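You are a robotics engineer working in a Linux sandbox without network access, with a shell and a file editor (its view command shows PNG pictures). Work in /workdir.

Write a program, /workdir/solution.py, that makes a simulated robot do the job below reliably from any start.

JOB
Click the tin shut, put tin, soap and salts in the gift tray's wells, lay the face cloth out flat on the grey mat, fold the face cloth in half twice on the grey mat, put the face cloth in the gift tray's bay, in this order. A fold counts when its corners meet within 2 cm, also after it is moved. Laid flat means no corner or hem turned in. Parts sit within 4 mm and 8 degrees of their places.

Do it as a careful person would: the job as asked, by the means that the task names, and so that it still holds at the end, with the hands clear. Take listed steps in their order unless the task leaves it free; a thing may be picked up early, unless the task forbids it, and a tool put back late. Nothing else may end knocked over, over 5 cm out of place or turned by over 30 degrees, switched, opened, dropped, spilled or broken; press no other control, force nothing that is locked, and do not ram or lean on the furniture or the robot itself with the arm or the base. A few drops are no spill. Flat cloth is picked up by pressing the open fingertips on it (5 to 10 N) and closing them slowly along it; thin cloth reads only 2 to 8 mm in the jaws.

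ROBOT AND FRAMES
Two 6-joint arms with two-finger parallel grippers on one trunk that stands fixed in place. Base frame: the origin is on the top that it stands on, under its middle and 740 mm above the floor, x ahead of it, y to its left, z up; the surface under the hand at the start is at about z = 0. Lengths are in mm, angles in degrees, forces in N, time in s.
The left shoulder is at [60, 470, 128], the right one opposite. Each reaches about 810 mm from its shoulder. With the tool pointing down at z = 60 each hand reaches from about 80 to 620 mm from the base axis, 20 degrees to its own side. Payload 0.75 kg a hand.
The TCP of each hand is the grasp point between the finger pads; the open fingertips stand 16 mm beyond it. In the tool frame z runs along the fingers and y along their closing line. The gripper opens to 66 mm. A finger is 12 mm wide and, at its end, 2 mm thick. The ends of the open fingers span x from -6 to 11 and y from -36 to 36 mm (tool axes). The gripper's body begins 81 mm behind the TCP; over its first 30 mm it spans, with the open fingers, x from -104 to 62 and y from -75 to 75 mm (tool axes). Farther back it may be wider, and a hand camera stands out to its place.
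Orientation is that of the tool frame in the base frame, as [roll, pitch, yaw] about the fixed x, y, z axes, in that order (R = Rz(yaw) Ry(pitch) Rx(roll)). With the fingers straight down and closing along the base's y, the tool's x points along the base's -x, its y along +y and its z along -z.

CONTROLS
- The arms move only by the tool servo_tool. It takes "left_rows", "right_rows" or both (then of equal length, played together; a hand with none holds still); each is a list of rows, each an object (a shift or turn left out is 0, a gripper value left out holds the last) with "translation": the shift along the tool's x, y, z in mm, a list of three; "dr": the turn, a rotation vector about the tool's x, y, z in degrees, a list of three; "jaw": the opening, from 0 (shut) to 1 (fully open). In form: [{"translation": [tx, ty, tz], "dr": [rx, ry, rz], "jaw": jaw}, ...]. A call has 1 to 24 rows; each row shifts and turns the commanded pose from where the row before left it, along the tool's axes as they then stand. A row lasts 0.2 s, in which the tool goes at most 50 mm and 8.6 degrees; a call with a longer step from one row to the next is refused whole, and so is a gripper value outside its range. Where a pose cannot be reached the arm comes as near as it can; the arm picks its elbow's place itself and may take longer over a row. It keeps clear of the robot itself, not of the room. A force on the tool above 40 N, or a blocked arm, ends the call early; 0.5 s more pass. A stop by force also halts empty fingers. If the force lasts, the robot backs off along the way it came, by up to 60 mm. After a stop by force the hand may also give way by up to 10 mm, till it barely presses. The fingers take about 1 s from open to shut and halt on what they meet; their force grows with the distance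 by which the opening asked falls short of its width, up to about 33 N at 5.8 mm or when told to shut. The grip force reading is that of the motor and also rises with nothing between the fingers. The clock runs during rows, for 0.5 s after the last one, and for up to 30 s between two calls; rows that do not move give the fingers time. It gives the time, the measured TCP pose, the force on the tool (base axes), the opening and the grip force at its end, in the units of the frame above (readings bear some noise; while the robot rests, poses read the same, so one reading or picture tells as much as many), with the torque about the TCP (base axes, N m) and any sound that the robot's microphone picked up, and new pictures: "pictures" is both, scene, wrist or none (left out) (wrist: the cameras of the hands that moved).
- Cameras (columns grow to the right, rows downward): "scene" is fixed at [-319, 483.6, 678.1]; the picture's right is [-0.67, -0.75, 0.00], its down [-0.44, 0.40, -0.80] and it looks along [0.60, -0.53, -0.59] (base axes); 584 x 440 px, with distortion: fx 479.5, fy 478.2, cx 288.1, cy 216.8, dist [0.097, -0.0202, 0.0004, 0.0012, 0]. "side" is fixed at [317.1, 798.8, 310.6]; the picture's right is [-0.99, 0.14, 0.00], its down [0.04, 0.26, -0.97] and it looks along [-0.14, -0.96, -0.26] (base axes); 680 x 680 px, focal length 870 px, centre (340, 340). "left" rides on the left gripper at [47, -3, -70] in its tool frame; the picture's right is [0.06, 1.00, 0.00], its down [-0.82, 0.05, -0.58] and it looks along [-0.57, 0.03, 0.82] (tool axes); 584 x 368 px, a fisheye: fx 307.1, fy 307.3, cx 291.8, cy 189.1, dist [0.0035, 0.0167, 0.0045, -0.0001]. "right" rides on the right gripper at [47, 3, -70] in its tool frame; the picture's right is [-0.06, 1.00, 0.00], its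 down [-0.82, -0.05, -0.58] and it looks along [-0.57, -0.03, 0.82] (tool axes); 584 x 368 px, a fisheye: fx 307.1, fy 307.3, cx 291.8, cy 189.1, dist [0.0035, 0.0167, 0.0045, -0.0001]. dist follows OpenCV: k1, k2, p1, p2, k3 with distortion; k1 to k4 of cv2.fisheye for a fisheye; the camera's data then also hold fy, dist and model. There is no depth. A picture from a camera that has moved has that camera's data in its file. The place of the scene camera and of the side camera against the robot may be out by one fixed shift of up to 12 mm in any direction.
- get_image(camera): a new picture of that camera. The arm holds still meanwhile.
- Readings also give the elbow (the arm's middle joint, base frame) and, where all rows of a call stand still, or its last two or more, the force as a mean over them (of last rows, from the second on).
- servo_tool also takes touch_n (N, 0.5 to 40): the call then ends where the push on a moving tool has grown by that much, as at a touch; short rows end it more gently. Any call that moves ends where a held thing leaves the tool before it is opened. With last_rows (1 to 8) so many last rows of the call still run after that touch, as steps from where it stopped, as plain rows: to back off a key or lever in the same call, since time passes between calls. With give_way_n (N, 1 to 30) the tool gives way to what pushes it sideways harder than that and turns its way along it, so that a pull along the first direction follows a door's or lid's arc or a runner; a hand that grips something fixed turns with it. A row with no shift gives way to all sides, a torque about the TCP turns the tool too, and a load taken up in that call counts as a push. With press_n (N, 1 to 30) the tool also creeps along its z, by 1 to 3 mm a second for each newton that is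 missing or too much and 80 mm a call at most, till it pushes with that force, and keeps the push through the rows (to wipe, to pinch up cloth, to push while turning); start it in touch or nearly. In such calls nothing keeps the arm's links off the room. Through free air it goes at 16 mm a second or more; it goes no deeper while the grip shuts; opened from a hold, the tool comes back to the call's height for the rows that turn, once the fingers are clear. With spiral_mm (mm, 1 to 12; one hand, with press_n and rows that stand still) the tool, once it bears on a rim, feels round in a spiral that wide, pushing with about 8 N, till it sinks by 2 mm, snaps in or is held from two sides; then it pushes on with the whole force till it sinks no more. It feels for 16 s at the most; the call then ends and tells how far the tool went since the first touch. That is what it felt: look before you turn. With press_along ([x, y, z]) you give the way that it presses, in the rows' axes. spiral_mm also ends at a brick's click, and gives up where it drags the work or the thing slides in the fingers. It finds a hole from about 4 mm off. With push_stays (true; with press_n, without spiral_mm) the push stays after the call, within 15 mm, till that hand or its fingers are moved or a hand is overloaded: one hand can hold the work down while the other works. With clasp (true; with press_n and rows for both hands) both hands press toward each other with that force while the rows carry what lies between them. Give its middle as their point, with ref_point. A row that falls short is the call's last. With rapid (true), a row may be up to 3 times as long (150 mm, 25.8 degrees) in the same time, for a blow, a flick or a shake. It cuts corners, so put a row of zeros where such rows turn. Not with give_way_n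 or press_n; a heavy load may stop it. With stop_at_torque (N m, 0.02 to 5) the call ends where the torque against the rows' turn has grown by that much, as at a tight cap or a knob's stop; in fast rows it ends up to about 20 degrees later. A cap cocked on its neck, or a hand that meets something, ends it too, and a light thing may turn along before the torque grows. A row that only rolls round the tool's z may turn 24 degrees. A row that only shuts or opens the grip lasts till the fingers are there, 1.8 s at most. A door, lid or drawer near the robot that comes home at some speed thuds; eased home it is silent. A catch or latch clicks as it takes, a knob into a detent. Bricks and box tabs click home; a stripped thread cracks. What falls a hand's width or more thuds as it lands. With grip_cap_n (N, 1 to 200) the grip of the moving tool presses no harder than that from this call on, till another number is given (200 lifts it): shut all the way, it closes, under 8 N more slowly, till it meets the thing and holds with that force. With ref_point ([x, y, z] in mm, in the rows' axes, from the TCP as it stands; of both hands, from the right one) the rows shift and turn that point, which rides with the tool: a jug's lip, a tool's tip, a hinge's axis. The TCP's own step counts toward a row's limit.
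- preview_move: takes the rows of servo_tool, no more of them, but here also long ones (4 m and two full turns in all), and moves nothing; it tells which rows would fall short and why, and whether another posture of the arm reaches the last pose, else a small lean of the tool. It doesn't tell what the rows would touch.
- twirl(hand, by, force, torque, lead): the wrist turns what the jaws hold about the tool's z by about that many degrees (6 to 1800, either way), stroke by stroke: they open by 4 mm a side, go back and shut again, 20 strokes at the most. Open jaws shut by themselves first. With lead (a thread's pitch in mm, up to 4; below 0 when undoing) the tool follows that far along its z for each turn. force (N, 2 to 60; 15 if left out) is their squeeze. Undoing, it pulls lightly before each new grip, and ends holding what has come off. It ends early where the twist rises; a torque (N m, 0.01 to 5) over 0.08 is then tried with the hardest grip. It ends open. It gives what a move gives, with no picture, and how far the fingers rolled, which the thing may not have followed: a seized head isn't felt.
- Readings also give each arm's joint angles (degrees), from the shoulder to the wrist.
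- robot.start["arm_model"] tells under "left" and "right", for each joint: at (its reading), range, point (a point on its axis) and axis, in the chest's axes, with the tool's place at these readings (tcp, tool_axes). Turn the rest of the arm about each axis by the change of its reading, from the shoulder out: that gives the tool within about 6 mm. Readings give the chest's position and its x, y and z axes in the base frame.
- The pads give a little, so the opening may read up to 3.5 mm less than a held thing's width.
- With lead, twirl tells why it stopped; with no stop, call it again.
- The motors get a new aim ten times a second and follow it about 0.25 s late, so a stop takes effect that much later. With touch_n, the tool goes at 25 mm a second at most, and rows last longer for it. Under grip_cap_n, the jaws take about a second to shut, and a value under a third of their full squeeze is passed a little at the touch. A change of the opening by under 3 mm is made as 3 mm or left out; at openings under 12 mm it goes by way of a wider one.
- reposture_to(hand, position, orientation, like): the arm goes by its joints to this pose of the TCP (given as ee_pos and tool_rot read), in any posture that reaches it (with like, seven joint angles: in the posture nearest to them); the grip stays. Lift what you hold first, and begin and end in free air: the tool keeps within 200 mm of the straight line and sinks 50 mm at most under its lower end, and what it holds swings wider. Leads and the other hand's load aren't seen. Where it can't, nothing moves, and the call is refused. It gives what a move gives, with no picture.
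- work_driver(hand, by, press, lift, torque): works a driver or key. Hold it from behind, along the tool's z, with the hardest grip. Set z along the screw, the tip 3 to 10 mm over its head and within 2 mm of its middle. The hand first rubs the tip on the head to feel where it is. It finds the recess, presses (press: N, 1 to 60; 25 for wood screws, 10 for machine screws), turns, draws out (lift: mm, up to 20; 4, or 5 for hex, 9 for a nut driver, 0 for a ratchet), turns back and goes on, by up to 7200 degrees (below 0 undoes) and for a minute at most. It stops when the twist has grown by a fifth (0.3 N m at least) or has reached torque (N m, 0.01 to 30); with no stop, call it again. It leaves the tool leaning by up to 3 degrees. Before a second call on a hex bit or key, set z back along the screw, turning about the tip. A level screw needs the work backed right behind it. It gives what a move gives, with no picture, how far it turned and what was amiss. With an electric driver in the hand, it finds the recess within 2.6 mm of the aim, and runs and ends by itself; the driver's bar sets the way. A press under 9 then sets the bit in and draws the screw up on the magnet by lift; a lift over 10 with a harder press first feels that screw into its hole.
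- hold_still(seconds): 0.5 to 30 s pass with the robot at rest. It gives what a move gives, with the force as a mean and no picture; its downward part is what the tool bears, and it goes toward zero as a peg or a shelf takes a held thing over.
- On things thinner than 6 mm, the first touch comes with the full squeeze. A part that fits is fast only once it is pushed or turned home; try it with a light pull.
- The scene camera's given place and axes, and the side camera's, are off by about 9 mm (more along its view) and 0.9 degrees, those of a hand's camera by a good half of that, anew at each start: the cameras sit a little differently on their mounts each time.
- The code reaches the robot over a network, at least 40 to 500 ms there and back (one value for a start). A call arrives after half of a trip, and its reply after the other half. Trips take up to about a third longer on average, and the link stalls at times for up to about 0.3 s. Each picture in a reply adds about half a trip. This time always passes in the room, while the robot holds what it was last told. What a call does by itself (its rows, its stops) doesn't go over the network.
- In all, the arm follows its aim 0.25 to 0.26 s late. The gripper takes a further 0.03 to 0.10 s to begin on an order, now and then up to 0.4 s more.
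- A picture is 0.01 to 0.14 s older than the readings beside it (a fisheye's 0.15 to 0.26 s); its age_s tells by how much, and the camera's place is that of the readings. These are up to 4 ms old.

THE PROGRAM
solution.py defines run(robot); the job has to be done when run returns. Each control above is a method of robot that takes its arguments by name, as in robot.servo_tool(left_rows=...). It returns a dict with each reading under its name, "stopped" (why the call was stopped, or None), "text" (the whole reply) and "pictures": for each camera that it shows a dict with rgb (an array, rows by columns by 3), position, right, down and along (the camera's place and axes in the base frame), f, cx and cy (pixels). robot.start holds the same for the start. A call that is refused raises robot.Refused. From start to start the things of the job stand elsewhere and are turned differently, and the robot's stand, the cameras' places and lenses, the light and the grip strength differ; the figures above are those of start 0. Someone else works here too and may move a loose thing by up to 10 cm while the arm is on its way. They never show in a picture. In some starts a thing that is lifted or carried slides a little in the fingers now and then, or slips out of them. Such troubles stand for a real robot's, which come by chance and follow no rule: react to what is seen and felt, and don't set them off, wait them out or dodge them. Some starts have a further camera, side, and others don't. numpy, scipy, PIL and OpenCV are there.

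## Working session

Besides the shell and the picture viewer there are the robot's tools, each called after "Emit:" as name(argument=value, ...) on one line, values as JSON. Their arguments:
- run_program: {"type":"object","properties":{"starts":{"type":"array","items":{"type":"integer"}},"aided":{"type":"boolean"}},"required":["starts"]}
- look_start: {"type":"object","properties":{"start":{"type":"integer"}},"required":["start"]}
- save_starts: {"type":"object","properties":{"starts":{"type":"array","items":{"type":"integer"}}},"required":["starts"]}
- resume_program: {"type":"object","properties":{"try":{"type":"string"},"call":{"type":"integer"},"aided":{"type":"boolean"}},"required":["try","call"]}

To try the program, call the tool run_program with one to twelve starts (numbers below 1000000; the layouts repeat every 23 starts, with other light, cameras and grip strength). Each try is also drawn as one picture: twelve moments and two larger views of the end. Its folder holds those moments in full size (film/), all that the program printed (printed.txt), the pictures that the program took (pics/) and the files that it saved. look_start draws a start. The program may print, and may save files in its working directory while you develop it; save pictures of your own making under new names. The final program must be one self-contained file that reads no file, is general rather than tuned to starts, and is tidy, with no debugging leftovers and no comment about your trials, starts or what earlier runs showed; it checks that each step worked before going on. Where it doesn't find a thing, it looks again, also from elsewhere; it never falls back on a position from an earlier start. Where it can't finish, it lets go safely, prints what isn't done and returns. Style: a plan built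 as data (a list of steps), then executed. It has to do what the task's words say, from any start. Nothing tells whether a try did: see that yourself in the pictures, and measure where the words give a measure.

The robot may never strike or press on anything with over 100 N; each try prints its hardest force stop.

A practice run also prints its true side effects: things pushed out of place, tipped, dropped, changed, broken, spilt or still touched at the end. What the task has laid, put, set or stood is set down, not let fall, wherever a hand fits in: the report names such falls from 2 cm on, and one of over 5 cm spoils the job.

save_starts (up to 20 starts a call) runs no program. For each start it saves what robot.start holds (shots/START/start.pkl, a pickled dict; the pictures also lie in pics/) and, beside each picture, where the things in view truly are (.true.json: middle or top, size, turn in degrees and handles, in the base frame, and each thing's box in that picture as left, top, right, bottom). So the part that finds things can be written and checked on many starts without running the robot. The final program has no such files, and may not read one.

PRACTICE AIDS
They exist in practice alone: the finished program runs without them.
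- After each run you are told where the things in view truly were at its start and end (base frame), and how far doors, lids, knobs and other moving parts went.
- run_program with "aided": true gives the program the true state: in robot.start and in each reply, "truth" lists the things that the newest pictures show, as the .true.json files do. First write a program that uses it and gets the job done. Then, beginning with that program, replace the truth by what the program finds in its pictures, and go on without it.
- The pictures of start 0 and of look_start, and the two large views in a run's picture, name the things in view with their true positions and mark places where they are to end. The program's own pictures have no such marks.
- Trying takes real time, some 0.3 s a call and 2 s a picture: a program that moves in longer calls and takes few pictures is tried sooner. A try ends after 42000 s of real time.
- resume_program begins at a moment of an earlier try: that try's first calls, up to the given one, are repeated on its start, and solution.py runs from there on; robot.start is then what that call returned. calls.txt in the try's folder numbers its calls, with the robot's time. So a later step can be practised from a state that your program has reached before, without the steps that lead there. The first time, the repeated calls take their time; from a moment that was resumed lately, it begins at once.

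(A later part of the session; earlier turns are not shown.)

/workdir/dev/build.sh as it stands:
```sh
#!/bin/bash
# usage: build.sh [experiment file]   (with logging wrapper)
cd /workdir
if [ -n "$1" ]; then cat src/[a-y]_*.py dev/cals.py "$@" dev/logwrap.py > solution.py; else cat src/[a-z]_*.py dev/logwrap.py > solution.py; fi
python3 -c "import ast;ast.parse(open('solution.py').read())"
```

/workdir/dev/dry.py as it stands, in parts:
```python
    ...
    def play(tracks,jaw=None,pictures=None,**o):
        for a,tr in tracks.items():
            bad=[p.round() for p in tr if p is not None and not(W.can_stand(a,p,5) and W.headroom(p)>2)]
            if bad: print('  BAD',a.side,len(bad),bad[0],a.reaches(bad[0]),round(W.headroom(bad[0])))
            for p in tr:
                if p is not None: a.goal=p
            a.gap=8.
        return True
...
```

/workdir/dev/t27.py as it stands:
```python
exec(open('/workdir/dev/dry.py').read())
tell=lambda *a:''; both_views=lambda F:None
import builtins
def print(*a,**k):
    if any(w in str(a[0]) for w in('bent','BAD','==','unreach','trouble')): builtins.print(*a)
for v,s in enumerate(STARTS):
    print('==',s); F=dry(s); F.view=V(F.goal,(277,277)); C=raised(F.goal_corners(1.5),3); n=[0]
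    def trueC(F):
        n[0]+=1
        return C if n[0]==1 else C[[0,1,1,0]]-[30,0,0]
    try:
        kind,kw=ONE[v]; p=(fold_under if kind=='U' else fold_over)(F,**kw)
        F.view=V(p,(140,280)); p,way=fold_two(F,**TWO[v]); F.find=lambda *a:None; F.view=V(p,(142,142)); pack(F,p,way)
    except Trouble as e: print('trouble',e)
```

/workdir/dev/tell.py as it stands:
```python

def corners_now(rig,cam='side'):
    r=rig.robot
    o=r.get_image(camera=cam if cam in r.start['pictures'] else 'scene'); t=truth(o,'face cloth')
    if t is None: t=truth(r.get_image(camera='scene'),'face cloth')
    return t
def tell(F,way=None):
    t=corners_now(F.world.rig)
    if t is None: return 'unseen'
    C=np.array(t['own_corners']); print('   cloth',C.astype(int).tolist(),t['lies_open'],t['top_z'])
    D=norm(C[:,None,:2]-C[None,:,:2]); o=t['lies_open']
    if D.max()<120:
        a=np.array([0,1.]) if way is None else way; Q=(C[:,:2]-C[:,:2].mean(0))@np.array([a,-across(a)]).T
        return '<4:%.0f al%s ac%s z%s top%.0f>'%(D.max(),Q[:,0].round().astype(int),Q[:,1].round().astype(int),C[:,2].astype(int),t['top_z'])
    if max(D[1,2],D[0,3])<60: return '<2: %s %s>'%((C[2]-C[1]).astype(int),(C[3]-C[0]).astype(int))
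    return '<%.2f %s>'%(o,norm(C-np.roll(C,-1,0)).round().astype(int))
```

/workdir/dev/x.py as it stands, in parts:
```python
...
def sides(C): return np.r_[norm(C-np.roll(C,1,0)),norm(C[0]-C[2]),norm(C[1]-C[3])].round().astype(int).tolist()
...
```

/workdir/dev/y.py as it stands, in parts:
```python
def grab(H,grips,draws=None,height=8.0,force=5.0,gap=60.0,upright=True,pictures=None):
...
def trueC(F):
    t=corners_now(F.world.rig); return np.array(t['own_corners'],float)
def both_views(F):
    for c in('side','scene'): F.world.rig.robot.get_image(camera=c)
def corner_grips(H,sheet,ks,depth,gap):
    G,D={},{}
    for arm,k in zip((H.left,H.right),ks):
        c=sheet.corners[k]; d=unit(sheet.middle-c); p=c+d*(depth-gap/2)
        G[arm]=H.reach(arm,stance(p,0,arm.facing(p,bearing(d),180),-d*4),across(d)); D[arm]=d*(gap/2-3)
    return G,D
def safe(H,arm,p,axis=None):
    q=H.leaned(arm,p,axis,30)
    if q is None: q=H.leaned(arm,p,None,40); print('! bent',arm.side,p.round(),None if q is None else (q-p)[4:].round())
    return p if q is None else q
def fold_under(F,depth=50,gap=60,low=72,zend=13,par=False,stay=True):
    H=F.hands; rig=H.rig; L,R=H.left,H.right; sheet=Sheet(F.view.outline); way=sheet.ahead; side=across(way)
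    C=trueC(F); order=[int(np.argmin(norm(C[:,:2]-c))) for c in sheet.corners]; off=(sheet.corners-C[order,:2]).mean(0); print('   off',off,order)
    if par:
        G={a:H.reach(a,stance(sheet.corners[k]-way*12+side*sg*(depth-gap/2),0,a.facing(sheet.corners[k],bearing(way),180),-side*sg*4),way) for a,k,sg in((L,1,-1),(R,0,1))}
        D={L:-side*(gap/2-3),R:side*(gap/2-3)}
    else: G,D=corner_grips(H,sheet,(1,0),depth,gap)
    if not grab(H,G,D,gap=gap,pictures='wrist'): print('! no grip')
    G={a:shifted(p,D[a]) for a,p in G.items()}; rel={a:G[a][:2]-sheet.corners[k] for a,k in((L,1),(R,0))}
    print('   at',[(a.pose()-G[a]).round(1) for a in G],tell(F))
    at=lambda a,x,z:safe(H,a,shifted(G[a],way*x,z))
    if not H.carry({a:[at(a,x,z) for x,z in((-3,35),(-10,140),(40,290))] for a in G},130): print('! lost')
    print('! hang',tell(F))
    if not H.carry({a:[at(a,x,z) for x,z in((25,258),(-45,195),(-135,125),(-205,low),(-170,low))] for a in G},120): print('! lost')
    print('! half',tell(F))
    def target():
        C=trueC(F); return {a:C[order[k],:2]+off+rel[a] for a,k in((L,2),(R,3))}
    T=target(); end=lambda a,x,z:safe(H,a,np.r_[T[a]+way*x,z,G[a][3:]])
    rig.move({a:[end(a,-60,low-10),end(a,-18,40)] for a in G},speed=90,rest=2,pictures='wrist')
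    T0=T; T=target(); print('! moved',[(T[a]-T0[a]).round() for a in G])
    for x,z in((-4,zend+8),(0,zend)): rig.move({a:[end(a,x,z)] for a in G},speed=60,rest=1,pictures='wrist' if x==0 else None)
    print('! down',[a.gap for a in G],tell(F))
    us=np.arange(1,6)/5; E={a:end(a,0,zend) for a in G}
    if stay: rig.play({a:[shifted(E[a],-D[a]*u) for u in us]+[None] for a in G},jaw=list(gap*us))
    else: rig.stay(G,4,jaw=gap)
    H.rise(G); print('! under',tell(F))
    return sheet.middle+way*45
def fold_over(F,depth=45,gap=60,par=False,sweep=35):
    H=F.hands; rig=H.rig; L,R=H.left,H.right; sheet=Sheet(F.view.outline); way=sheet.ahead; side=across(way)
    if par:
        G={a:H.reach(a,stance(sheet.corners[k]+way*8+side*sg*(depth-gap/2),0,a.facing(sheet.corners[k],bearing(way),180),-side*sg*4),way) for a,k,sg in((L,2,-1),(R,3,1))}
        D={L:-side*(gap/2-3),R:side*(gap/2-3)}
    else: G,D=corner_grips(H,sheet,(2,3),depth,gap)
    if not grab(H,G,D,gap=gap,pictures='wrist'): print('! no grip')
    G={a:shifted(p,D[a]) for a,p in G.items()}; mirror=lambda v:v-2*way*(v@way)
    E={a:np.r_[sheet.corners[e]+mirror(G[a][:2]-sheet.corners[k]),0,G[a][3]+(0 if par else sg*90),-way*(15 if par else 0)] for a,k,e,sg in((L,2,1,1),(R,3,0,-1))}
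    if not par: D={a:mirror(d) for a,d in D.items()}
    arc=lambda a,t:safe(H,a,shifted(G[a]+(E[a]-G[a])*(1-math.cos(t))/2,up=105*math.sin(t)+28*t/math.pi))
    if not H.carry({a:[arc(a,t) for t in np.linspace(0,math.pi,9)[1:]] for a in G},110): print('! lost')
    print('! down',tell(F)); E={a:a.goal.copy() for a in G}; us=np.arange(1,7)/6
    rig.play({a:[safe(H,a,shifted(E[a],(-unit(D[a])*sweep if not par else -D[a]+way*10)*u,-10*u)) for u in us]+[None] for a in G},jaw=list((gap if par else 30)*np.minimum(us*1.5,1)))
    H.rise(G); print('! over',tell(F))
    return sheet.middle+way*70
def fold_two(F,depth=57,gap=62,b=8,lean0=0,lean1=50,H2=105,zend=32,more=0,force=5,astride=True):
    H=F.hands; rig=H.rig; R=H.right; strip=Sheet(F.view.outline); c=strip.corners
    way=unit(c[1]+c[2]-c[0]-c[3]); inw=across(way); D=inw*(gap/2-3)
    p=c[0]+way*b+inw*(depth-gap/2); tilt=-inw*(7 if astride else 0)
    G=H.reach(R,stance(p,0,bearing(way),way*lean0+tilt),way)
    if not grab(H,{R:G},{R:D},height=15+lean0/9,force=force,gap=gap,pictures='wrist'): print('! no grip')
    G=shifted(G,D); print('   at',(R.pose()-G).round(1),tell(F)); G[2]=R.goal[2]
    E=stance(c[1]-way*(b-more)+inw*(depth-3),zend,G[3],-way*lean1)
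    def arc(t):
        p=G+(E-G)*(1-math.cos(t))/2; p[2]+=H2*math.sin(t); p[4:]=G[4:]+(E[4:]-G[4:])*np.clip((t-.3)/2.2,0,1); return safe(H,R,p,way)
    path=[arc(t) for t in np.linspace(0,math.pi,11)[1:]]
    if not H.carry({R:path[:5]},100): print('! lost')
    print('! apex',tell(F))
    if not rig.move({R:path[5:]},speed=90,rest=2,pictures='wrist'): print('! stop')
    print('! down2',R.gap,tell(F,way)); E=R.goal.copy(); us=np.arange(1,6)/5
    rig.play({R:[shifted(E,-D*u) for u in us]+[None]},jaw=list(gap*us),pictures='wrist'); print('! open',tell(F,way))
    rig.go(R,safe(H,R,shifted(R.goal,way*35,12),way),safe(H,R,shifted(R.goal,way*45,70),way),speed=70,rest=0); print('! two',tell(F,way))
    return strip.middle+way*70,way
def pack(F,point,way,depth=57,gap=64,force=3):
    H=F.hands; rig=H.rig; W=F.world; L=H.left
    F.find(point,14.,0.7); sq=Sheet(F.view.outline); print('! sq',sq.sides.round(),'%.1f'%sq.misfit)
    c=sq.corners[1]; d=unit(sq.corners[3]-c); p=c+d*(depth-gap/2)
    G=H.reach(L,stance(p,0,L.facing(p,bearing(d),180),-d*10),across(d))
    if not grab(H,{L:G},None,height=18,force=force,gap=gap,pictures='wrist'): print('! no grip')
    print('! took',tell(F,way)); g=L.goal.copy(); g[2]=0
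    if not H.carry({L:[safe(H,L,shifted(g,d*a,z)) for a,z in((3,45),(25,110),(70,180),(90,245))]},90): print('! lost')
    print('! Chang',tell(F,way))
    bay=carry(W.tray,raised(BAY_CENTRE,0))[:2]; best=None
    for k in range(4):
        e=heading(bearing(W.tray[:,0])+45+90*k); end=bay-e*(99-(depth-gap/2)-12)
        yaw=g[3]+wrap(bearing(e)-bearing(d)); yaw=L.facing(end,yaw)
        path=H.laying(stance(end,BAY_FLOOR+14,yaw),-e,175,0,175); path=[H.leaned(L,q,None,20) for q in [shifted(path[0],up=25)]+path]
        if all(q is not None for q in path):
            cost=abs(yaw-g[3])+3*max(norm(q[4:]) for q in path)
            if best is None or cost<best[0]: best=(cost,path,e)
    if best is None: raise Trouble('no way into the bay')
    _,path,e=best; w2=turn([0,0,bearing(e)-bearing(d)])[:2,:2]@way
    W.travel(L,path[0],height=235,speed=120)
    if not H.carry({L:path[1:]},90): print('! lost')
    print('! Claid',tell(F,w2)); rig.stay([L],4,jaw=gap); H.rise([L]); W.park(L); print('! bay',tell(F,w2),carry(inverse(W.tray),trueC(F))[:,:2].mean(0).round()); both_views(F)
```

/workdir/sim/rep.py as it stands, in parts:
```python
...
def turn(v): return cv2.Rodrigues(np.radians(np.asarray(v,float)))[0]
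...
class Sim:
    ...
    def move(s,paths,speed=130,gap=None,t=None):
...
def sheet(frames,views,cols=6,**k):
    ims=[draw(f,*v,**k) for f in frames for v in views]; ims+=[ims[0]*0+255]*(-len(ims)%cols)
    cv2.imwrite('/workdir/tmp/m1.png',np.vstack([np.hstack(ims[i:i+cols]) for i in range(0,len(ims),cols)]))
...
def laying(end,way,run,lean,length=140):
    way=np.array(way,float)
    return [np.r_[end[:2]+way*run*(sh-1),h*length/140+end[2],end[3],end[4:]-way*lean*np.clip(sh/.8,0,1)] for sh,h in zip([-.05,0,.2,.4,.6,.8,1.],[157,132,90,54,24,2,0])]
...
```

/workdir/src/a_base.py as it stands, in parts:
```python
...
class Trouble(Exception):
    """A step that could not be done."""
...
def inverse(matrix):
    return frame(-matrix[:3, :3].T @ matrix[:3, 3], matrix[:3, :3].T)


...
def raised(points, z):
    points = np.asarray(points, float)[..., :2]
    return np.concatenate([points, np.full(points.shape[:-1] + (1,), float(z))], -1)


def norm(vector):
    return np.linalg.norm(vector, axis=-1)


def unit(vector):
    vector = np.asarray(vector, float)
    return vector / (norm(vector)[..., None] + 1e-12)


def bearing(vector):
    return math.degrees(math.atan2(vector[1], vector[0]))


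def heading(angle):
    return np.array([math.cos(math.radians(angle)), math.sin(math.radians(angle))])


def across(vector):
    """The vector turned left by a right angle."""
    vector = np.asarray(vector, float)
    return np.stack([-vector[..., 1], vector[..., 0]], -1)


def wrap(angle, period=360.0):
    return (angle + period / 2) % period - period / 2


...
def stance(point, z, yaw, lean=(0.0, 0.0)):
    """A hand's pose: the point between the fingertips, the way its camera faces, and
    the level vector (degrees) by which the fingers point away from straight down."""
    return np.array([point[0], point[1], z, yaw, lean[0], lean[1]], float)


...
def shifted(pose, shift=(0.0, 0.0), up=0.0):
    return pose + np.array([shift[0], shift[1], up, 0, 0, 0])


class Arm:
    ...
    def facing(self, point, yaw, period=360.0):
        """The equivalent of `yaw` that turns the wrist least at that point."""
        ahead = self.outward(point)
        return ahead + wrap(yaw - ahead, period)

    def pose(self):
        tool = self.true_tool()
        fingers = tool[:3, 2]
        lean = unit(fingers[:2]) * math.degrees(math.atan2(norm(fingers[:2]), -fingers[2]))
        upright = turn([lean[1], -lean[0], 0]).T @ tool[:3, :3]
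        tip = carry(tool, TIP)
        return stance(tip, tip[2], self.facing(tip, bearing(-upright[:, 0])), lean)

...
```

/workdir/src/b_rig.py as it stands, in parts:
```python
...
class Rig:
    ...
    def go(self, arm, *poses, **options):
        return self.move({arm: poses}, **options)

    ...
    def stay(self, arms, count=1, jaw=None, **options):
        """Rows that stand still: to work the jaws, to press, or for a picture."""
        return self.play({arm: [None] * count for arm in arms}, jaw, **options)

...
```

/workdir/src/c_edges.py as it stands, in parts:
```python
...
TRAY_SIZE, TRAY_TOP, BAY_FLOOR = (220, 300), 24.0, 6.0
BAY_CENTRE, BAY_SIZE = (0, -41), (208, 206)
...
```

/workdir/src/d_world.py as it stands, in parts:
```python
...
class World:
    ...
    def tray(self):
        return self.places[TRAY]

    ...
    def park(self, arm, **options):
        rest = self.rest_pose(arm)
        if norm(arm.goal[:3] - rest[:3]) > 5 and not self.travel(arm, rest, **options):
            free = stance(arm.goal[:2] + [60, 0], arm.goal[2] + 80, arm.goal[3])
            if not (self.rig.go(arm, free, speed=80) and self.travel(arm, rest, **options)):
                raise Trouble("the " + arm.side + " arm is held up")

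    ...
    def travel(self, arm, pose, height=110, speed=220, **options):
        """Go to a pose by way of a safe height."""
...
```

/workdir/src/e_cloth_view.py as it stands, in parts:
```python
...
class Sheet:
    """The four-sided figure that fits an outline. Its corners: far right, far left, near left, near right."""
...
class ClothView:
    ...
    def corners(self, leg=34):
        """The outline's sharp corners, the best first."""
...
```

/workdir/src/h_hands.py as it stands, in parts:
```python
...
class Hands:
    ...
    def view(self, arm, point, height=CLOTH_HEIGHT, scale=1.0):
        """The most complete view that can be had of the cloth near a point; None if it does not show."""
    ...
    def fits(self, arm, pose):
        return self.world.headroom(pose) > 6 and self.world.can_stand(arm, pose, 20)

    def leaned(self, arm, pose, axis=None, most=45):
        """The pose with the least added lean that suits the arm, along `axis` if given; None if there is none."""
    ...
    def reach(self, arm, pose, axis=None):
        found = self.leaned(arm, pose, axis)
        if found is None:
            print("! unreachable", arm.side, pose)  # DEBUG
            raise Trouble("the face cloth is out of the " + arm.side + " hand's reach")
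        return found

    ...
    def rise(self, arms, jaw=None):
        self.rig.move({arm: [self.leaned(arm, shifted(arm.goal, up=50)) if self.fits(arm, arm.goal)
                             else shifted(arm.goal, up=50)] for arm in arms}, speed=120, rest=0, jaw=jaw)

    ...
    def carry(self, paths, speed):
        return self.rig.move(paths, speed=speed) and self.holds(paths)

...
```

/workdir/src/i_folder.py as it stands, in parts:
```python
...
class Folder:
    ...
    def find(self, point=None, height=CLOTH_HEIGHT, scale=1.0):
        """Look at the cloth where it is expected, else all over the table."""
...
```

```bash
cd /workdir && python3 - <<'E'
import re
s=open('dev/y.py').read()
a=s.index('def corner_grips'); b=s.index('def safe')
s=s[:a]+'''def corner_grips(H,sheet,ks,kind,depth,gap):
    G,D={},{}
    for arm,k in zip((H.left,H.right),ks):
        c=sheet.corners[k]; d=unit(sheet.middle-c); deep=sheet.ahead*np.sign(d@sheet.ahead); hem=unit(d-deep*(d@deep))
        if kind=='diag': p,line,tilt,D[arm]=c+d*(depth-gap/2),d,4,d*(gap/2-3)
        elif kind=='par': p,line,tilt,D[arm]=c+deep*10+hem*(depth-gap/2),hem,4*(depth<gap),hem*(gap/2-3)
        elif kind=='edge': p,line,tilt,D[arm]=c+hem*12+deep*(depth-gap/2),deep,4*(depth<gap),deep*(gap/2-3)
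        else: p,line,tilt,D[arm]=c+d*depth,across(d),0,d*0
        yaw=arm.facing(p,bearing(line)+90,180)
        G[arm]=shifted(H.reach(arm,stance(p+D[arm],0,yaw,-line*tilt),across(line)),-D[arm]); G[arm]=H.reach(arm,G[arm],across(line))
    return G,D
'''+s[b:]
a=s.index('    if par:\n        G={a:H.reach(a,stance(sheet.corners[k]-way*12'); b=s.index('    if not grab(H,G,D,gap=gap',a)
s=s[:a]+'    G,D=corner_grips(H,sheet,(1,0),kind,depth,gap)\n'+s[b:]
s=s.replace('def fold_under(F,depth=50,gap=60,low=72,zend=13,par=False,stay=True)','def fold_under(F,kind="diag",depth=50,gap=60,low=72,zend=13,stay=True)')
s=s.replace('((-3,35),(-10,140),(40,290))','((-3,35),(-15,140),(0,290))').replace('((25,258),(-45,195),(-135,125),(-205,low),(-170,low))','((-15,258),(-80,195),(-160,125),(-225,low),(-195,low))')
s=s.replace('return sheet.middle+way*45','return sheet.middle+way*10')
a=s.index('def fold_over'); b=s.index('def fold_two')
s=s[:a]+'''def fold_over(F,kind='anti',depth=24,gap=60,sweep=20,lean1=15,spin=0):
    H=F.hands; rig=H.rig; L,R=H.left,H.right; sheet=Sheet(F.view.outline); way=sheet.ahead; side=across(way)
    G,D=corner_grips(H,sheet,(2,3),kind,depth,gap)
    if not grab(H,G,D,gap=gap,pictures='wrist'): print('! no grip')
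    G={a:shifted(p,D[a]) for a,p in G.items()}; mirror=lambda v:v-2*way*(v@way)
    E={a:np.r_[sheet.corners[e]+mirror(G[a][:2]-sheet.corners[k]),0,G[a][3]+sg*spin,-way*lean1] for a,k,e,sg in((L,2,1,1),(R,3,0,-1))}
    D={a:mirror(d) for a,d in D.items()}
    arc=lambda a,t:safe(H,a,shifted(G[a]+(E[a]-G[a])*(1-math.cos(t))/2,up=105*math.sin(t)+28*t/math.pi))
    if not H.carry({a:[arc(a,t) for t in np.linspace(0,math.pi,9)[1:]] for a in G},110): print('! lost')
    print('! down',tell(F)); E={a:a.goal.copy() for a in G}; us=np.arange(1,7)/6
    rig.play({a:[safe(H,a,shifted(E[a],(-D[a]+way*sweep)*u,-8*u)) for u in us]+[None] for a in G},jaw=list(gap*np.minimum(us*1.5,1)))
    H.rise(G); print('! over',tell(F))
    return sheet.middle+way*70
'''+s[b:]
a=s.index('def fold_two'); b=s.index('def pack')
s=s[:a]+'''def fold_two(F,left=True,depth=57,gap=62,b=8,lean0=0,lean1=65,H2=105,zend=32,more=0,force=5):
    H=F.hands; rig=H.rig; R=H.right; strip=Sheet(F.view.outline); c=strip.corners
    first,last=(c[1],c[0]) if left else (c[0],c[1])
    way=unit(c[1]+c[2]-c[0]-c[3]); inw=across(way); D=inw*(gap/2-3); way=-way if left else way
    p=first+way*b+inw*(depth-gap/2); tilt=-inw*(7 if depth<gap else 0); yaw=R.facing(p,bearing(way if left else -way))
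    while lean0>0 and not all(H.fits(R,stance(p+D*u,z,yaw,way*lean0+tilt)) for u in(0,1) for z in(4,70)): lean0-=2
    G=H.reach(R,stance(p,0,yaw,way*lean0+tilt),way) if lean0<=0 else stance(p,0,yaw,way*lean0+tilt)
    q=last-way*(b-more)+inw*(depth-3)
    while lean1>-20 and not all(H.fits(R,stance(q+way*u-D*(u>0),zend+z,yaw,-way*lean1)) for u,z in((0,0),(35,12),(0,50))): lean1-=2
    print('! leans',lean0,lean1)
    if not grab(H,{R:G},{R:D},height=15+lean0/9,force=force,gap=gap,pictures='wrist'): print('! no grip')
    G=shifted(G,D); print('   at',(R.pose()-G).round(1),tell(F)); G[2]=R.goal[2]
    E=stance(q,zend,G[3],-way*lean1)
    def arc(t):
        p=G+(E-G)*(1-math.cos(t))/2; p[2]+=H2*math.sin(t); p[4:]=G[4:]+(E[4:]-G[4:])*np.clip((t-.3)/2.4,0,1); return safe(H,R,p,way) if t<3.1 else p
    path=[arc(t) for t in np.linspace(0,math.pi,11)[1:]]
    if not H.carry({R:path[:5]},100): print('! lost')
    print('! apex',tell(F))
    if not rig.move({R:path[5:]},speed=90,rest=2,pictures='wrist'): print('! stop')
    print('! down2',R.gap,tell(F,way)); E=R.goal.copy(); us=np.arange(1,6)/5
    rig.play({R:[shifted(E,-D*u) for u in us]+[None]},jaw=list(gap*us),pictures='wrist'); print('! open',tell(F,way))
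    rig.go(R,shifted(R.goal,way*35,12),safe(H,R,shifted(R.goal,way*40,70),way),speed=70,rest=0); print('! two',tell(F,way))
    return strip.middle+way*70,way
'''+s[b:]
a=s.index('def pack')
s=s[:a]+'''def pack(F,point,way,depth=24,gap=66,force=2.5):
    H=F.hands; rig=H.rig; W=F.world; left=way[1]>0; A=H.left if left else H.right
    F.find(point,14.,0.7); sq=Sheet(F.view.outline); print('! sq',sq.sides.round(),'%.1f'%sq.misfit)
    c=sq.corners[1 if left else 0]; d=unit(sq.middle-c); p=c+d*depth
    G=H.reach(A,stance(p,0,A.facing(p,bearing(d),180)),d)
    if not grab(H,{A:G},None,height=5,force=force,gap=gap,pictures='wrist'): print('! no grip')
    print('! took',tell(F,way)); g=A.goal.copy(); g[2]=0
    if not H.carry({A:[safe(H,A,shifted(g,d*a,z)) for a,z in((3,45),(25,110),(70,180),(90,235))]},90): print('! lost')
    print('! Chang',tell(F,way))
    bay=carry(W.tray,raised(BAY_CENTRE,0))[:2] if left else F.goal+[0,70]; best=None
    for k in range(4) if left else [1]:
        e=heading((bearing(W.tray[:,0]) if left else 180)+45+90*k); end=bay-e*(99-depth)
        yaw=g[3]+wrap(bearing(e)-bearing(d)); yaw=A.facing(end,yaw)
        path=H.laying(stance(end,BAY_FLOOR*left+10,yaw),-e,180,0,175); path=[H.leaned(A,q,None,20) for q in [shifted(path[0],up=25)]+path]
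        if all(q is not None for q in path):
            cost=abs(yaw-g[3])+3*max(norm(q[4:]) for q in path)
            if best is None or cost<best[0]: best=(cost,path,e)
    if best is None: raise Trouble('no way into the bay')
    _,path,e=best; w2=turn([0,0,bearing(e)-bearing(d)])[:2,:2]@way
    W.travel(A,path[0],height=225,speed=120)
    if not H.carry({A:path[1:]},90): print('! lost')
    print('! Claid',tell(F,w2)); rig.stay([A],4,jaw=gap); H.rise([A]); W.park(A); print('! bay',tell(F,w2),carry(inverse(W.tray),trueC(F))[:,:2].mean(0).round()); both_views(F)
'''
open('dev/y.py','w').write(s)
s=open('dev/e13.py').read()
a=s.index('ONE='); b=s.index('def run')
s=s[:a]+'''ONE=[('O',{}),('O',dict(kind='par',depth=57)),('U',{}),('U',dict(depth=40)),('O',dict(spin=45,lean1=25)),('U',dict(kind='par',depth=57)),
     ('U',dict(stay=False)),('U',dict(depth=57,low=95)),('U',dict(kind='edge',depth=50)),('U',dict(depth=45,zend=18)),('U',dict(low=55)),('O',dict(kind='diag',depth=38,spin=-45,sweep=30,lean1=0))]
TWO=[dict(),dict(depth=74),dict(left=False,lean0=50,b=20),dict(left=False,depth=74,lean0=50,b=20),dict(depth=45),dict(lean0=25,b=14),
     dict(depth=74,lean0=25,b=14),dict(left=False,lean0=50,b=12,depth=45),dict(depth=95,force=8),dict(lean0=25,b=14,depth=45),dict(lean0=25,b=8,zend=42),dict(b=16)]
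'''+s[b:]
open('dev/e13.py','w').write(s)
E
sed -i "s/'unreach','trouble'/'unreach','trouble','leans'/" dev/t27.py; sed -i 's/C\[\[0,1,1,0\]\]-\[30,0,0\]/C[[0,1,1,0]]-[60,0,0]/' dev/t27.py; python3 dev/t27.py dev/y.py dev/e13.py
```

```text
== 0
! leans 0 55
== 1
! leans 0 55
== 3
  BAD left 1 [330. -90.   8. -45.  11.  -6.] False 64
! leans 42 31
== 4
! leans 44 33
== 5
! leans 0 55
== 6
! leans 21 55
== 7
! leans 25 55
== 9
! leans 42 27
== 11
! leans 0 23
== 12
! leans 25 55
== 13
! leans 25 59
== 16
! leans 0 55
```

```bash
cd /workdir && sed -i 's/dict(depth=95,force=8)/dict(depth=76,force=9)/' dev/e13.py && dev/build.sh dev/tell.py dev/y.py dev/e13.py && python3 -c "import ast;ast.parse(open('solution.py').read())"
```

```text
(no output)
```

Emit:
run_program(starts=[0,1,3,4,5,6,7,9,11,12,13,16], aided=true)

```text
start 0: the program ran to its end; ended at 242 s after 91 calls; force stops 0; side effects: none; picture: runs/016_start0/film.png
truly, at the start (base frame, mm): scrub tin middle [314.0, 137.0, 23.0], turned 147.0 degrees; soap bar middle [282.0, 269.0, 20.0], turned 139.0 degrees; bath salt tube middle [228.0, 189.0, 37.0], turned 147.0 degrees; tin lid middle [364.0, 220.0, 12.0], turned 147.0 degrees; face cloth middle [283.0, -546.0, 22.0], its own corners [[252.0, -615.0, 6.0], [335.0, -558.0, 3.0], [316.0, -409.0, 3.0], [188.0, -594.0, 5.0]], 33% lying open; grey mat top [185.0, -160.0, 0.0], turned 90.0 degrees; gift tray's bay top [300.0, 209.0, 6.0], turned 147.0 degrees; gift tray middle [278.0, 174.0, 12.0], turned 147.0 degrees
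truly, at the end (base frame, mm): scrub tin middle [314.0, 137.0, 23.0], turned 147.0 degrees; soap bar middle [282.0, 269.0, 20.0], turned 139.0 degrees; bath salt tube middle [228.0, 189.0, 37.0], turned 147.0 degrees; tin lid middle [364.0, 220.0, 12.0], turned 147.0 degrees; face cloth middle [219.0, -197.0, 3.0], its own corners [[346.0, -351.0, 3.0], [362.0, -81.0, 4.0], [90.0, -45.0, 3.0], [73.0, -319.0, 6.0]], 99% lying open; grey mat top [185.0, -160.0, 0.0], turned 90.0 degrees; gift tray's bay top [300.0, 209.0, 6.0], turned 147.0 degrees; gift tray middle [278.0, 174.0, 12.0], turned 147.0 degrees
wall 828 s |

start 1: the program ran to its end; ended at 198 s after 79 calls; force stops 0; side effects: none; picture: runs/016_start1/film.png
truly, at the start (base frame, mm): scrub tin middle [242.0, 87.0, 23.0], turned 88.0 degrees; soap bar middle [340.0, 181.0, 20.0], turned 80.0 degrees; bath salt tube middle [244.0, 187.0, 37.0], turned 88.0 degrees; tin lid middle [339.0, 85.0, 12.0], turned 88.0 degrees; face cloth middle [306.0, -437.0, 22.0], its own corners [[272.0, -508.0, 3.0], [355.0, -454.0, 3.0], [352.0, -302.0, 3.0], [209.0, -481.0, 4.0]], 33% lying open; grey mat top [185.0, -110.0, 0.0], turned 90.0 degrees; gift tray's bay top [297.0, 135.0, 6.0], turned 88.0 degrees; gift tray middle [256.0, 136.0, 12.0], turned 88.0 degrees; cotton bud pot middle [675.0, -380.0, 48.0], turned -75.0 degrees
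truly, at the end (base frame, mm): scrub tin middle [242.0, 87.0, 23.0], turned 88.0 degrees; soap bar middle [340.0, 181.0, 20.0], turned 80.0 degrees; bath salt tube middle [244.0, 187.0, 37.0], turned 88.0 degrees; tin lid middle [339.0, 85.0, 12.0], turned 88.0 degrees; face cloth middle [352.0, -172.0, 12.0], its own corners [[448.0, -236.0, 5.0], [373.0, -247.0, 3.0], [428.0, -51.0, 4.0], [382.0, -304.0, 20.0]], 40% lying open; grey mat top [185.0, -110.0, 0.0], turned 90.0 degrees; gift tray's bay top [297.0, 135.0, 6.0], turned 88.0 degrees; gift tray middle [256.0, 136.0, 12.0], turned 88.0 degrees; cotton bud pot middle [675.0, -380.0, 48.0], turned -75.0 degrees; jar candle middle [665.0, -500.0, 45.0], turned -100.0 degrees
wall 790 s |

start 3: the program ran to its end; ended at 222 s after 98 calls; force stops 0; side effects: none; picture: runs/016_start3/film.png
truly, at the start (base frame, mm): scrub tin middle [267.0, 243.0, 23.0], turned -96.0 degrees; soap bar middle [164.0, 155.0, 20.0], turned -104.0 degrees; bath salt tube middle [259.0, 143.0, 37.0], turned -96.0 degrees; tin lid middle [170.0, 250.0, 12.0], turned -96.0 degrees; face cloth middle [283.0, -552.0, 21.0], its own corners [[271.0, -627.0, 5.0], [336.0, -551.0, 3.0], [284.0, -411.0, 3.0], [194.0, -623.0, 4.0]], 34% lying open; grey mat top [185.0, -210.0, 0.0], turned 90.0 degrees; gift tray's bay top [209.0, 198.0, 6.0], turned -96.0 degrees; gift tray middle [250.0, 194.0, 12.0], turned -96.0 degrees
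truly, at the end (base frame, mm): scrub tin middle [290.0, 261.0, 23.0], turned -96.0 degrees; soap bar middle [168.0, 157.0, 20.0], turned -110.0 degrees; bath salt tube middle [259.0, 143.0, 37.0], turned -96.0 degrees; tin lid middle [171.0, 251.0, 12.0], turned -96.0 degrees; face cloth middle [150.0, 96.0, 28.0], its own corners [[176.0, -55.0, 3.0], [129.0, 98.0, 29.0], [242.0, 241.0, 14.0], [135.0, 56.0, 3.0]], 36% lying open; grey mat top [185.0, -210.0, 0.0], turned 90.0 degrees; gift tray's bay top [209.0, 198.0, 6.0], turned -96.0 degrees; gift tray middle [250.0, 194.0, 12.0], turned -96.0 degrees
wall 943 s |

start 4: the program ran to its end; ended at 319 s after 117 calls; force stops 0; side effects: none; picture: runs/016_start4/film.png
truly, at the start (base frame, mm): scrub tin middle [204.0, 263.0, 23.0], turned -86.0 degrees; soap bar middle [117.0, 158.0, 20.0], turned -94.0 degrees; bath salt tube middle [213.0, 163.0, 37.0], turned -86.0 degrees; tin lid middle [108.0, 254.0, 12.0], turned -86.0 degrees; face cloth middle [310.0, -505.0, 20.0], its own corners [[286.0, -575.0, 4.0], [364.0, -515.0, 3.0], [335.0, -363.0, 3.0], [205.0, -560.0, 4.0]], 35% lying open; grey mat top [185.0, -210.0, 0.0], turned 90.0 degrees; gift tray's bay top [155.0, 209.0, 6.0], turned -86.0 degrees; gift tray middle [196.0, 212.0, 12.0], turned -86.0 degrees; cotton bud pot middle [675.0, -480.0, 48.0], turned -75.0 degrees
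truly, at the end (base frame, mm): scrub tin middle [222.0, 287.0, 23.0], turned -86.0 degrees; soap bar middle [118.0, 159.0, 20.0], turned -94.0 degrees; bath salt tube middle [213.0, 163.0, 37.0], turned -86.0 degrees; tin lid middle [108.0, 254.0, 12.0], turned -86.0 degrees; face cloth middle [125.0, 109.0, 29.0], its own corners [[172.0, 16.0, 9.0], [160.0, 89.0, 5.0], [192.0, 266.0, 10.0], [84.0, 68.0, 16.0]], 36% lying open; grey mat top [185.0, -210.0, 0.0], turned 90.0 degrees; gift tray's bay top [155.0, 209.0, 6.0], turned -86.0 degrees; gift tray middle [196.0, 212.0, 12.0], turned -86.0 degrees; cotton bud pot middle [675.0, -480.0, 48.0], turned -75.0 degrees
wall 1286 s |

start 5: the program ran to its end; ended at 284 s after 107 calls; force stops 0; side effects: none; picture: runs/016_start5/film.png
truly, at the start (base frame, mm): scrub tin middle [288.0, 172.0, 23.0], turned 105.0 degrees; soap bar middle [354.0, 290.0, 20.0], turned 97.0 degrees; bath salt tube middle [261.0, 268.0, 37.0], turned 105.0 degrees; tin lid middle [381.0, 198.0, 12.0], turned 105.0 degrees; face cloth middle [271.0, -333.0, 21.0], its own corners [[260.0, -407.0, 5.0], [327.0, -338.0, 3.0], [285.0, -192.0, 3.0], [179.0, -399.0, 5.0]], 35% lying open; grey mat top [185.0, -60.0, 0.0], turned 90.0 degrees; gift tray's bay top [327.0, 233.0, 6.0], turned 105.0 degrees; gift tray middle [287.0, 223.0, 12.0], turned 105.0 degrees; cotton bud pot middle [675.0, -330.0, 48.0], turned -75.0 degrees
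truly, at the end (base frame, mm): scrub tin middle [288.0, 172.0, 23.0], turned 105.0 degrees; soap bar middle [354.0, 290.0, 20.0], turned 97.0 degrees; bath salt tube middle [261.0, 268.0, 37.0], turned 105.0 degrees; tin lid middle [381.0, 198.0, 12.0], turned 105.0 degrees; face cloth middle [270.0, -58.0, 15.0], its own corners [[153.0, 47.0, 20.0], [262.0, -162.0, 3.0], [383.0, 33.0, 3.0], [300.0, -163.0, 48.0]], 40% lying open; grey mat top [185.0, -60.0, 0.0], turned 90.0 degrees; gift tray's bay top [327.0, 233.0, 6.0], turned 105.0 degrees; gift tray middle [287.0, 223.0, 12.0], turned 105.0 degrees; jar candle middle [665.0, -450.0, 45.0], turned -100.0 degrees; cotton bud pot middle [675.0, -330.0, 48.0], turned -75.0 degrees
wall 1151 s |

start 6: the program ran to its end; ended at 338 s after 134 calls; force stops 0; side effects: none; picture: runs/016_start6/film.png
truly, at the start (base frame, mm): scrub tin middle [285.0, 184.0, 23.0], turned -172.0 degrees; soap bar middle [176.0, 264.0, 20.0], turned 180.0 degrees; bath salt tube middle [186.0, 169.0, 37.0], turned -172.0 degrees; tin lid middle [270.0, 280.0, 12.0], turned -172.0 degrees; face cloth middle [277.0, -406.0, 22.0], its own corners [[249.0, -476.0, 6.0], [329.0, -418.0, 3.0], [301.0, -267.0, 3.0], [179.0, -457.0, 4.0]], 33% lying open; grey mat top [185.0, -110.0, 0.0], turned 90.0 degrees; gift tray's bay top [229.0, 230.0, 6.0], turned -172.0 degrees; gift tray middle [234.0, 189.0, 12.0], turned -172.0 degrees; cotton bud pot middle [675.0, -380.0, 48.0], turned -75.0 degrees
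truly, at the end (base frame, mm): scrub tin middle [285.0, 184.0, 23.0], turned -172.0 degrees; soap bar middle [176.0, 264.0, 20.0], turned 180.0 degrees; bath salt tube middle [186.0, 169.0, 37.0], turned -172.0 degrees; tin lid middle [270.0, 280.0, 12.0], turned -172.0 degrees; face cloth middle [257.0, -100.0, 12.0], its own corners [[154.0, 0.0, 15.0], [160.0, -14.0, 19.0], [209.0, -170.0, 3.0], [202.0, -149.0, 4.0]], 34% lying open; grey mat top [185.0, -110.0, 0.0], turned 90.0 degrees; gift tray's bay top [229.0, 230.0, 6.0], turned -172.0 degrees; gift tray middle [234.0, 189.0, 12.0], turned -172.0 degrees; cotton bud pot middle [675.0, -380.0, 48.0], turned -75.0 degrees; jar candle middle [665.0, -500.0, 45.0], turned -100.0 degrees
wall 1404 s |

start 7: the program ran to its end; ended at 219 s after 95 calls; force stops 0; side effects: none; picture: runs/016_start7/film.png
truly, at the start (base frame, mm): scrub tin middle [304.0, 177.0, 23.0], turned -175.0 degrees; soap bar middle [198.0, 263.0, 20.0], turned 177.0 degrees; bath salt tube middle [204.0, 167.0, 37.0], turned -175.0 degrees; tin lid middle [294.0, 274.0, 12.0], turned -175.0 degrees; face cloth middle [316.0, -575.0, 21.0], its own corners [[284.0, -648.0, 5.0], [366.0, -592.0, 3.0], [358.0, -439.0, 3.0], [210.0, -613.0, 5.0]], 34% lying open; grey mat top [185.0, -210.0, 0.0], turned 90.0 degrees; gift tray's bay top [250.0, 226.0, 6.0], turned -175.0 degrees; gift tray middle [253.0, 185.0, 12.0], turned -175.0 degrees
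truly, at the end (base frame, mm): scrub tin middle [304.0, 177.0, 23.0], turned -175.0 degrees; soap bar middle [198.0, 263.0, 20.0], turned 177.0 degrees; bath salt tube middle [204.0, 167.0, 37.0], turned -175.0 degrees; tin lid middle [294.0, 274.0, 12.0], turned -175.0 degrees; face cloth middle [193.0, -74.0, 11.0], its own corners [[326.0, -67.0, 18.0], [184.0, 26.0, 4.0], [233.0, 30.0, 3.0], [131.0, -209.0, 6.0]], 46% lying open; grey mat top [185.0, -210.0, 0.0], turned 90.0 degrees; gift tray's bay top [250.0, 226.0, 6.0], turned -175.0 degrees; gift tray middle [253.0, 185.0, 12.0], turned -175.0 degrees; cotton bud pot middle [675.0, -480.0, 48.0], turned -75.0 degrees
wall 845 s |

start 9: the program ran to its end; ended at 227 s after 98 calls; force stops 0; side effects: none; picture: runs/016_start9/film.png
truly, at the start (base frame, mm): scrub tin middle [299.0, 244.0, 23.0], turned -136.0 degrees; soap bar middle [163.0, 243.0, 20.0], turned -144.0 degrees; bath salt tube middle [229.0, 173.0, 37.0], turned -136.0 degrees; tin lid middle [230.0, 312.0, 12.0], turned -136.0 degrees; face cloth middle [305.0, -537.0, 21.0], its own corners [[285.0, -610.0, 7.0], [361.0, -547.0, 3.0], [327.0, -397.0, 3.0], [213.0, -598.0, 4.0]], 34% lying open; grey mat top [185.0, -210.0, 0.0], turned 90.0 degrees; gift tray's bay top [226.0, 247.0, 6.0], turned -136.0 degrees; gift tray middle [255.0, 218.0, 12.0], turned -136.0 degrees
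truly, at the end (base frame, mm): scrub tin middle [299.0, 244.0, 23.0], turned -136.0 degrees; soap bar middle [163.0, 243.0, 20.0], turned -144.0 degrees; bath salt tube middle [229.0, 173.0, 37.0], turned -136.0 degrees; tin lid middle [228.0, 318.0, 12.0], turned -136.0 degrees; face cloth middle [219.0, -114.0, 13.0], its own corners [[318.0, -105.0, 3.0], [216.0, -31.0, 8.0], [253.0, -5.0, 3.0], [174.0, -264.0, 8.0]], 43% lying open; grey mat top [185.0, -210.0, 0.0], turned 90.0 degrees; gift tray's bay top [226.0, 247.0, 6.0], turned -136.0 degrees; gift tray middle [255.0, 218.0, 12.0], turned -136.0 degrees
wall 883 s |

start 11: the program ran to its end; ended at 327 s after 122 calls; force stops 0; side effects: none; picture: runs/016_start11/film.png
truly, at the start (base frame, mm): scrub tin middle [231.0, 211.0, 23.0], turned -39.0 degrees; soap bar middle [249.0, 76.0, 20.0], turned -47.0 degrees; bath salt tube middle [311.0, 150.0, 37.0], turned -39.0 degrees; tin lid middle [172.0, 134.0, 12.0], turned -39.0 degrees; face cloth middle [285.0, -480.0, 23.0], its own corners [[284.0, -554.0, 6.0], [335.0, -471.0, 3.0], [251.0, -342.0, 3.0], [225.0, -564.0, 4.0]], 31% lying open; grey mat top [185.0, -210.0, 0.0], turned 90.0 degrees; gift tray's bay top [237.0, 138.0, 6.0], turned -39.0 degrees; gift tray middle [263.0, 170.0, 12.0], turned -39.0 degrees
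truly, at the end (base frame, mm): scrub tin middle [169.0, 155.0, 29.0], turned -21.0 degrees; soap bar middle [229.0, 26.0, 30.0], turned -34.0 degrees; bath salt tube middle [304.0, 114.0, 31.0], turned -103.0 degrees; tin lid middle [137.0, 65.0, 22.0], turned -24.0 degrees; face cloth middle [267.0, -112.0, 15.0], its own corners [[321.0, -46.0, 7.0], [279.0, -205.0, 3.0], [336.0, -76.0, 37.0], [215.0, -149.0, 3.0]], 29% lying open; grey mat top [185.0, -210.0, 0.0], turned 90.0 degrees; gift tray's bay top [203.0, 85.0, 14.0], turned -24.0 degrees; gift tray middle [220.0, 123.0, 18.0], turned -24.0 degrees
wall 1616 s |

start 12: the program ran to its end; ended at 282 s after 115 calls; force stops 0; side effects: none; picture: runs/016_start12/film.png
truly, at the start (base frame, mm): scrub tin middle [222.0, 262.0, 23.0], turned -75.0 degrees; soap bar middle [156.0, 144.0, 20.0], turned -83.0 degrees; bath salt tube middle [249.0, 166.0, 37.0], turned -75.0 degrees; tin lid middle [129.0, 236.0, 12.0], turned -75.0 degrees; face cloth middle [309.0, -542.0, 23.0], its own corners [[299.0, -616.0, 5.0], [359.0, -537.0, 3.0], [291.0, -402.0, 3.0], [231.0, -619.0, 4.0]], 32% lying open; grey mat top [185.0, -210.0, 0.0], turned 90.0 degrees; gift tray's bay top [183.0, 201.0, 6.0], turned -75.0 degrees; gift tray middle [223.0, 211.0, 12.0], turned -75.0 degrees
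truly, at the end (base frame, mm): scrub tin middle [222.0, 262.0, 23.0], turned -75.0 degrees; soap bar middle [156.0, 144.0, 20.0], turned -83.0 degrees; bath salt tube middle [249.0, 166.0, 37.0], turned -75.0 degrees; tin lid middle [129.0, 236.0, 12.0], turned -75.0 degrees; face cloth middle [260.0, -178.0, 15.0], its own corners [[217.0, -306.0, 5.0], [324.0, -140.0, 7.0], [135.0, -73.0, 3.0], [357.0, -186.0, 9.0]], 40% lying open; grey mat top [185.0, -210.0, 0.0], turned 90.0 degrees; gift tray's bay top [183.0, 201.0, 6.0], turned -75.0 degrees; gift tray middle [223.0, 211.0, 12.0], turned -75.0 degrees; cotton bud pot middle [675.0, -480.0, 48.0], turned -75.0 degrees
wall 1264 s |

start 13: the program ran to its end; ended at 239 s after 103 calls; force stops 0; side effects: none; picture: runs/016_start13/film.png
truly, at the start (base frame, mm): scrub tin middle [195.0, 181.0, 23.0], turned 40.0 degrees; soap bar middle [330.0, 170.0, 20.0], turned 32.0 degrees; bath salt tube middle [271.0, 246.0, 37.0], turned 40.0 degrees; tin lid middle [258.0, 107.0, 12.0], turned 40.0 degrees; face cloth middle [306.0, -482.0, 23.0], its own corners [[293.0, -555.0, 7.0], [358.0, -481.0, 3.0], [296.0, -343.0, 3.0], [228.0, -554.0, 4.0]], 32% lying open; grey mat top [185.0, -210.0, 0.0], turned 90.0 degrees; gift tray's bay top [267.0, 171.0, 6.0], turned 40.0 degrees; gift tray middle [241.0, 203.0, 12.0], turned 40.0 degrees
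truly, at the end (base frame, mm): scrub tin middle [195.0, 181.0, 23.0], turned 40.0 degrees; soap bar middle [330.0, 170.0, 20.0], turned 32.0 degrees; bath salt tube middle [271.0, 246.0, 37.0], turned 40.0 degrees; tin lid middle [258.0, 107.0, 12.0], turned 40.0 degrees; face cloth middle [267.0, -181.0, 16.0], its own corners [[277.0, -165.0, 3.0], [253.0, -219.0, 7.0], [253.0, -172.0, 9.0], [148.0, -62.0, 5.0]], 33% lying open; grey mat top [185.0, -210.0, 0.0], turned 90.0 degrees; gift tray's bay top [267.0, 171.0, 6.0], turned 40.0 degrees; gift tray middle [241.0, 203.0, 12.0], turned 40.0 degrees; cotton bud pot middle [675.0, -480.0, 48.0], turned -75.0 degrees
wall 1147 s |

start 16: the program ran to its end; ended at 217 s after 76 calls; force stops 0; side effects: none; picture: runs/016_start16/film.png
truly, at the start (base frame, mm): scrub tin middle [281.0, 268.0, 23.0], turned -102.0 degrees; soap bar middle [169.0, 190.0, 20.0], turned -110.0 degrees; bath salt tube middle [263.0, 169.0, 37.0], turned -102.0 degrees; tin lid middle [185.0, 285.0, 12.0], turned -102.0 degrees; face cloth middle [328.0, -442.0, 23.0], its own corners [[316.0, -513.0, 3.0], [379.0, -440.0, 3.0], [316.0, -302.0, 3.0], [243.0, -512.0, 4.0]], 32% lying open; grey mat top [185.0, -110.0, 0.0], turned 90.0 degrees; gift tray's bay top [219.0, 229.0, 6.0], turned -102.0 degrees; gift tray middle [259.0, 221.0, 12.0], turned -102.0 degrees; cotton bud pot middle [675.0, -380.0, 48.0], turned -75.0 degrees
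truly, at the end (base frame, mm): scrub tin middle [281.0, 268.0, 23.0], turned -102.0 degrees; soap bar middle [169.0, 190.0, 20.0], turned -110.0 degrees; bath salt tube middle [263.0, 169.0, 37.0], turned -102.0 degrees; tin lid middle [185.0, 285.0, 12.0], turned -102.0 degrees; face cloth middle [282.0, -183.0, 11.0], its own corners [[131.0, -164.0, 3.0], [357.0, -266.0, 4.0], [417.0, -87.0, 4.0], [314.0, -309.0, 13.0]], 47% lying open; grey mat top [185.0, -110.0, 0.0], turned 90.0 degrees; gift tray's bay top [219.0, 229.0, 6.0], turned -102.0 degrees; gift tray middle [259.0, 221.0, 12.0], turned -102.0 degrees
wall 804 s |
```

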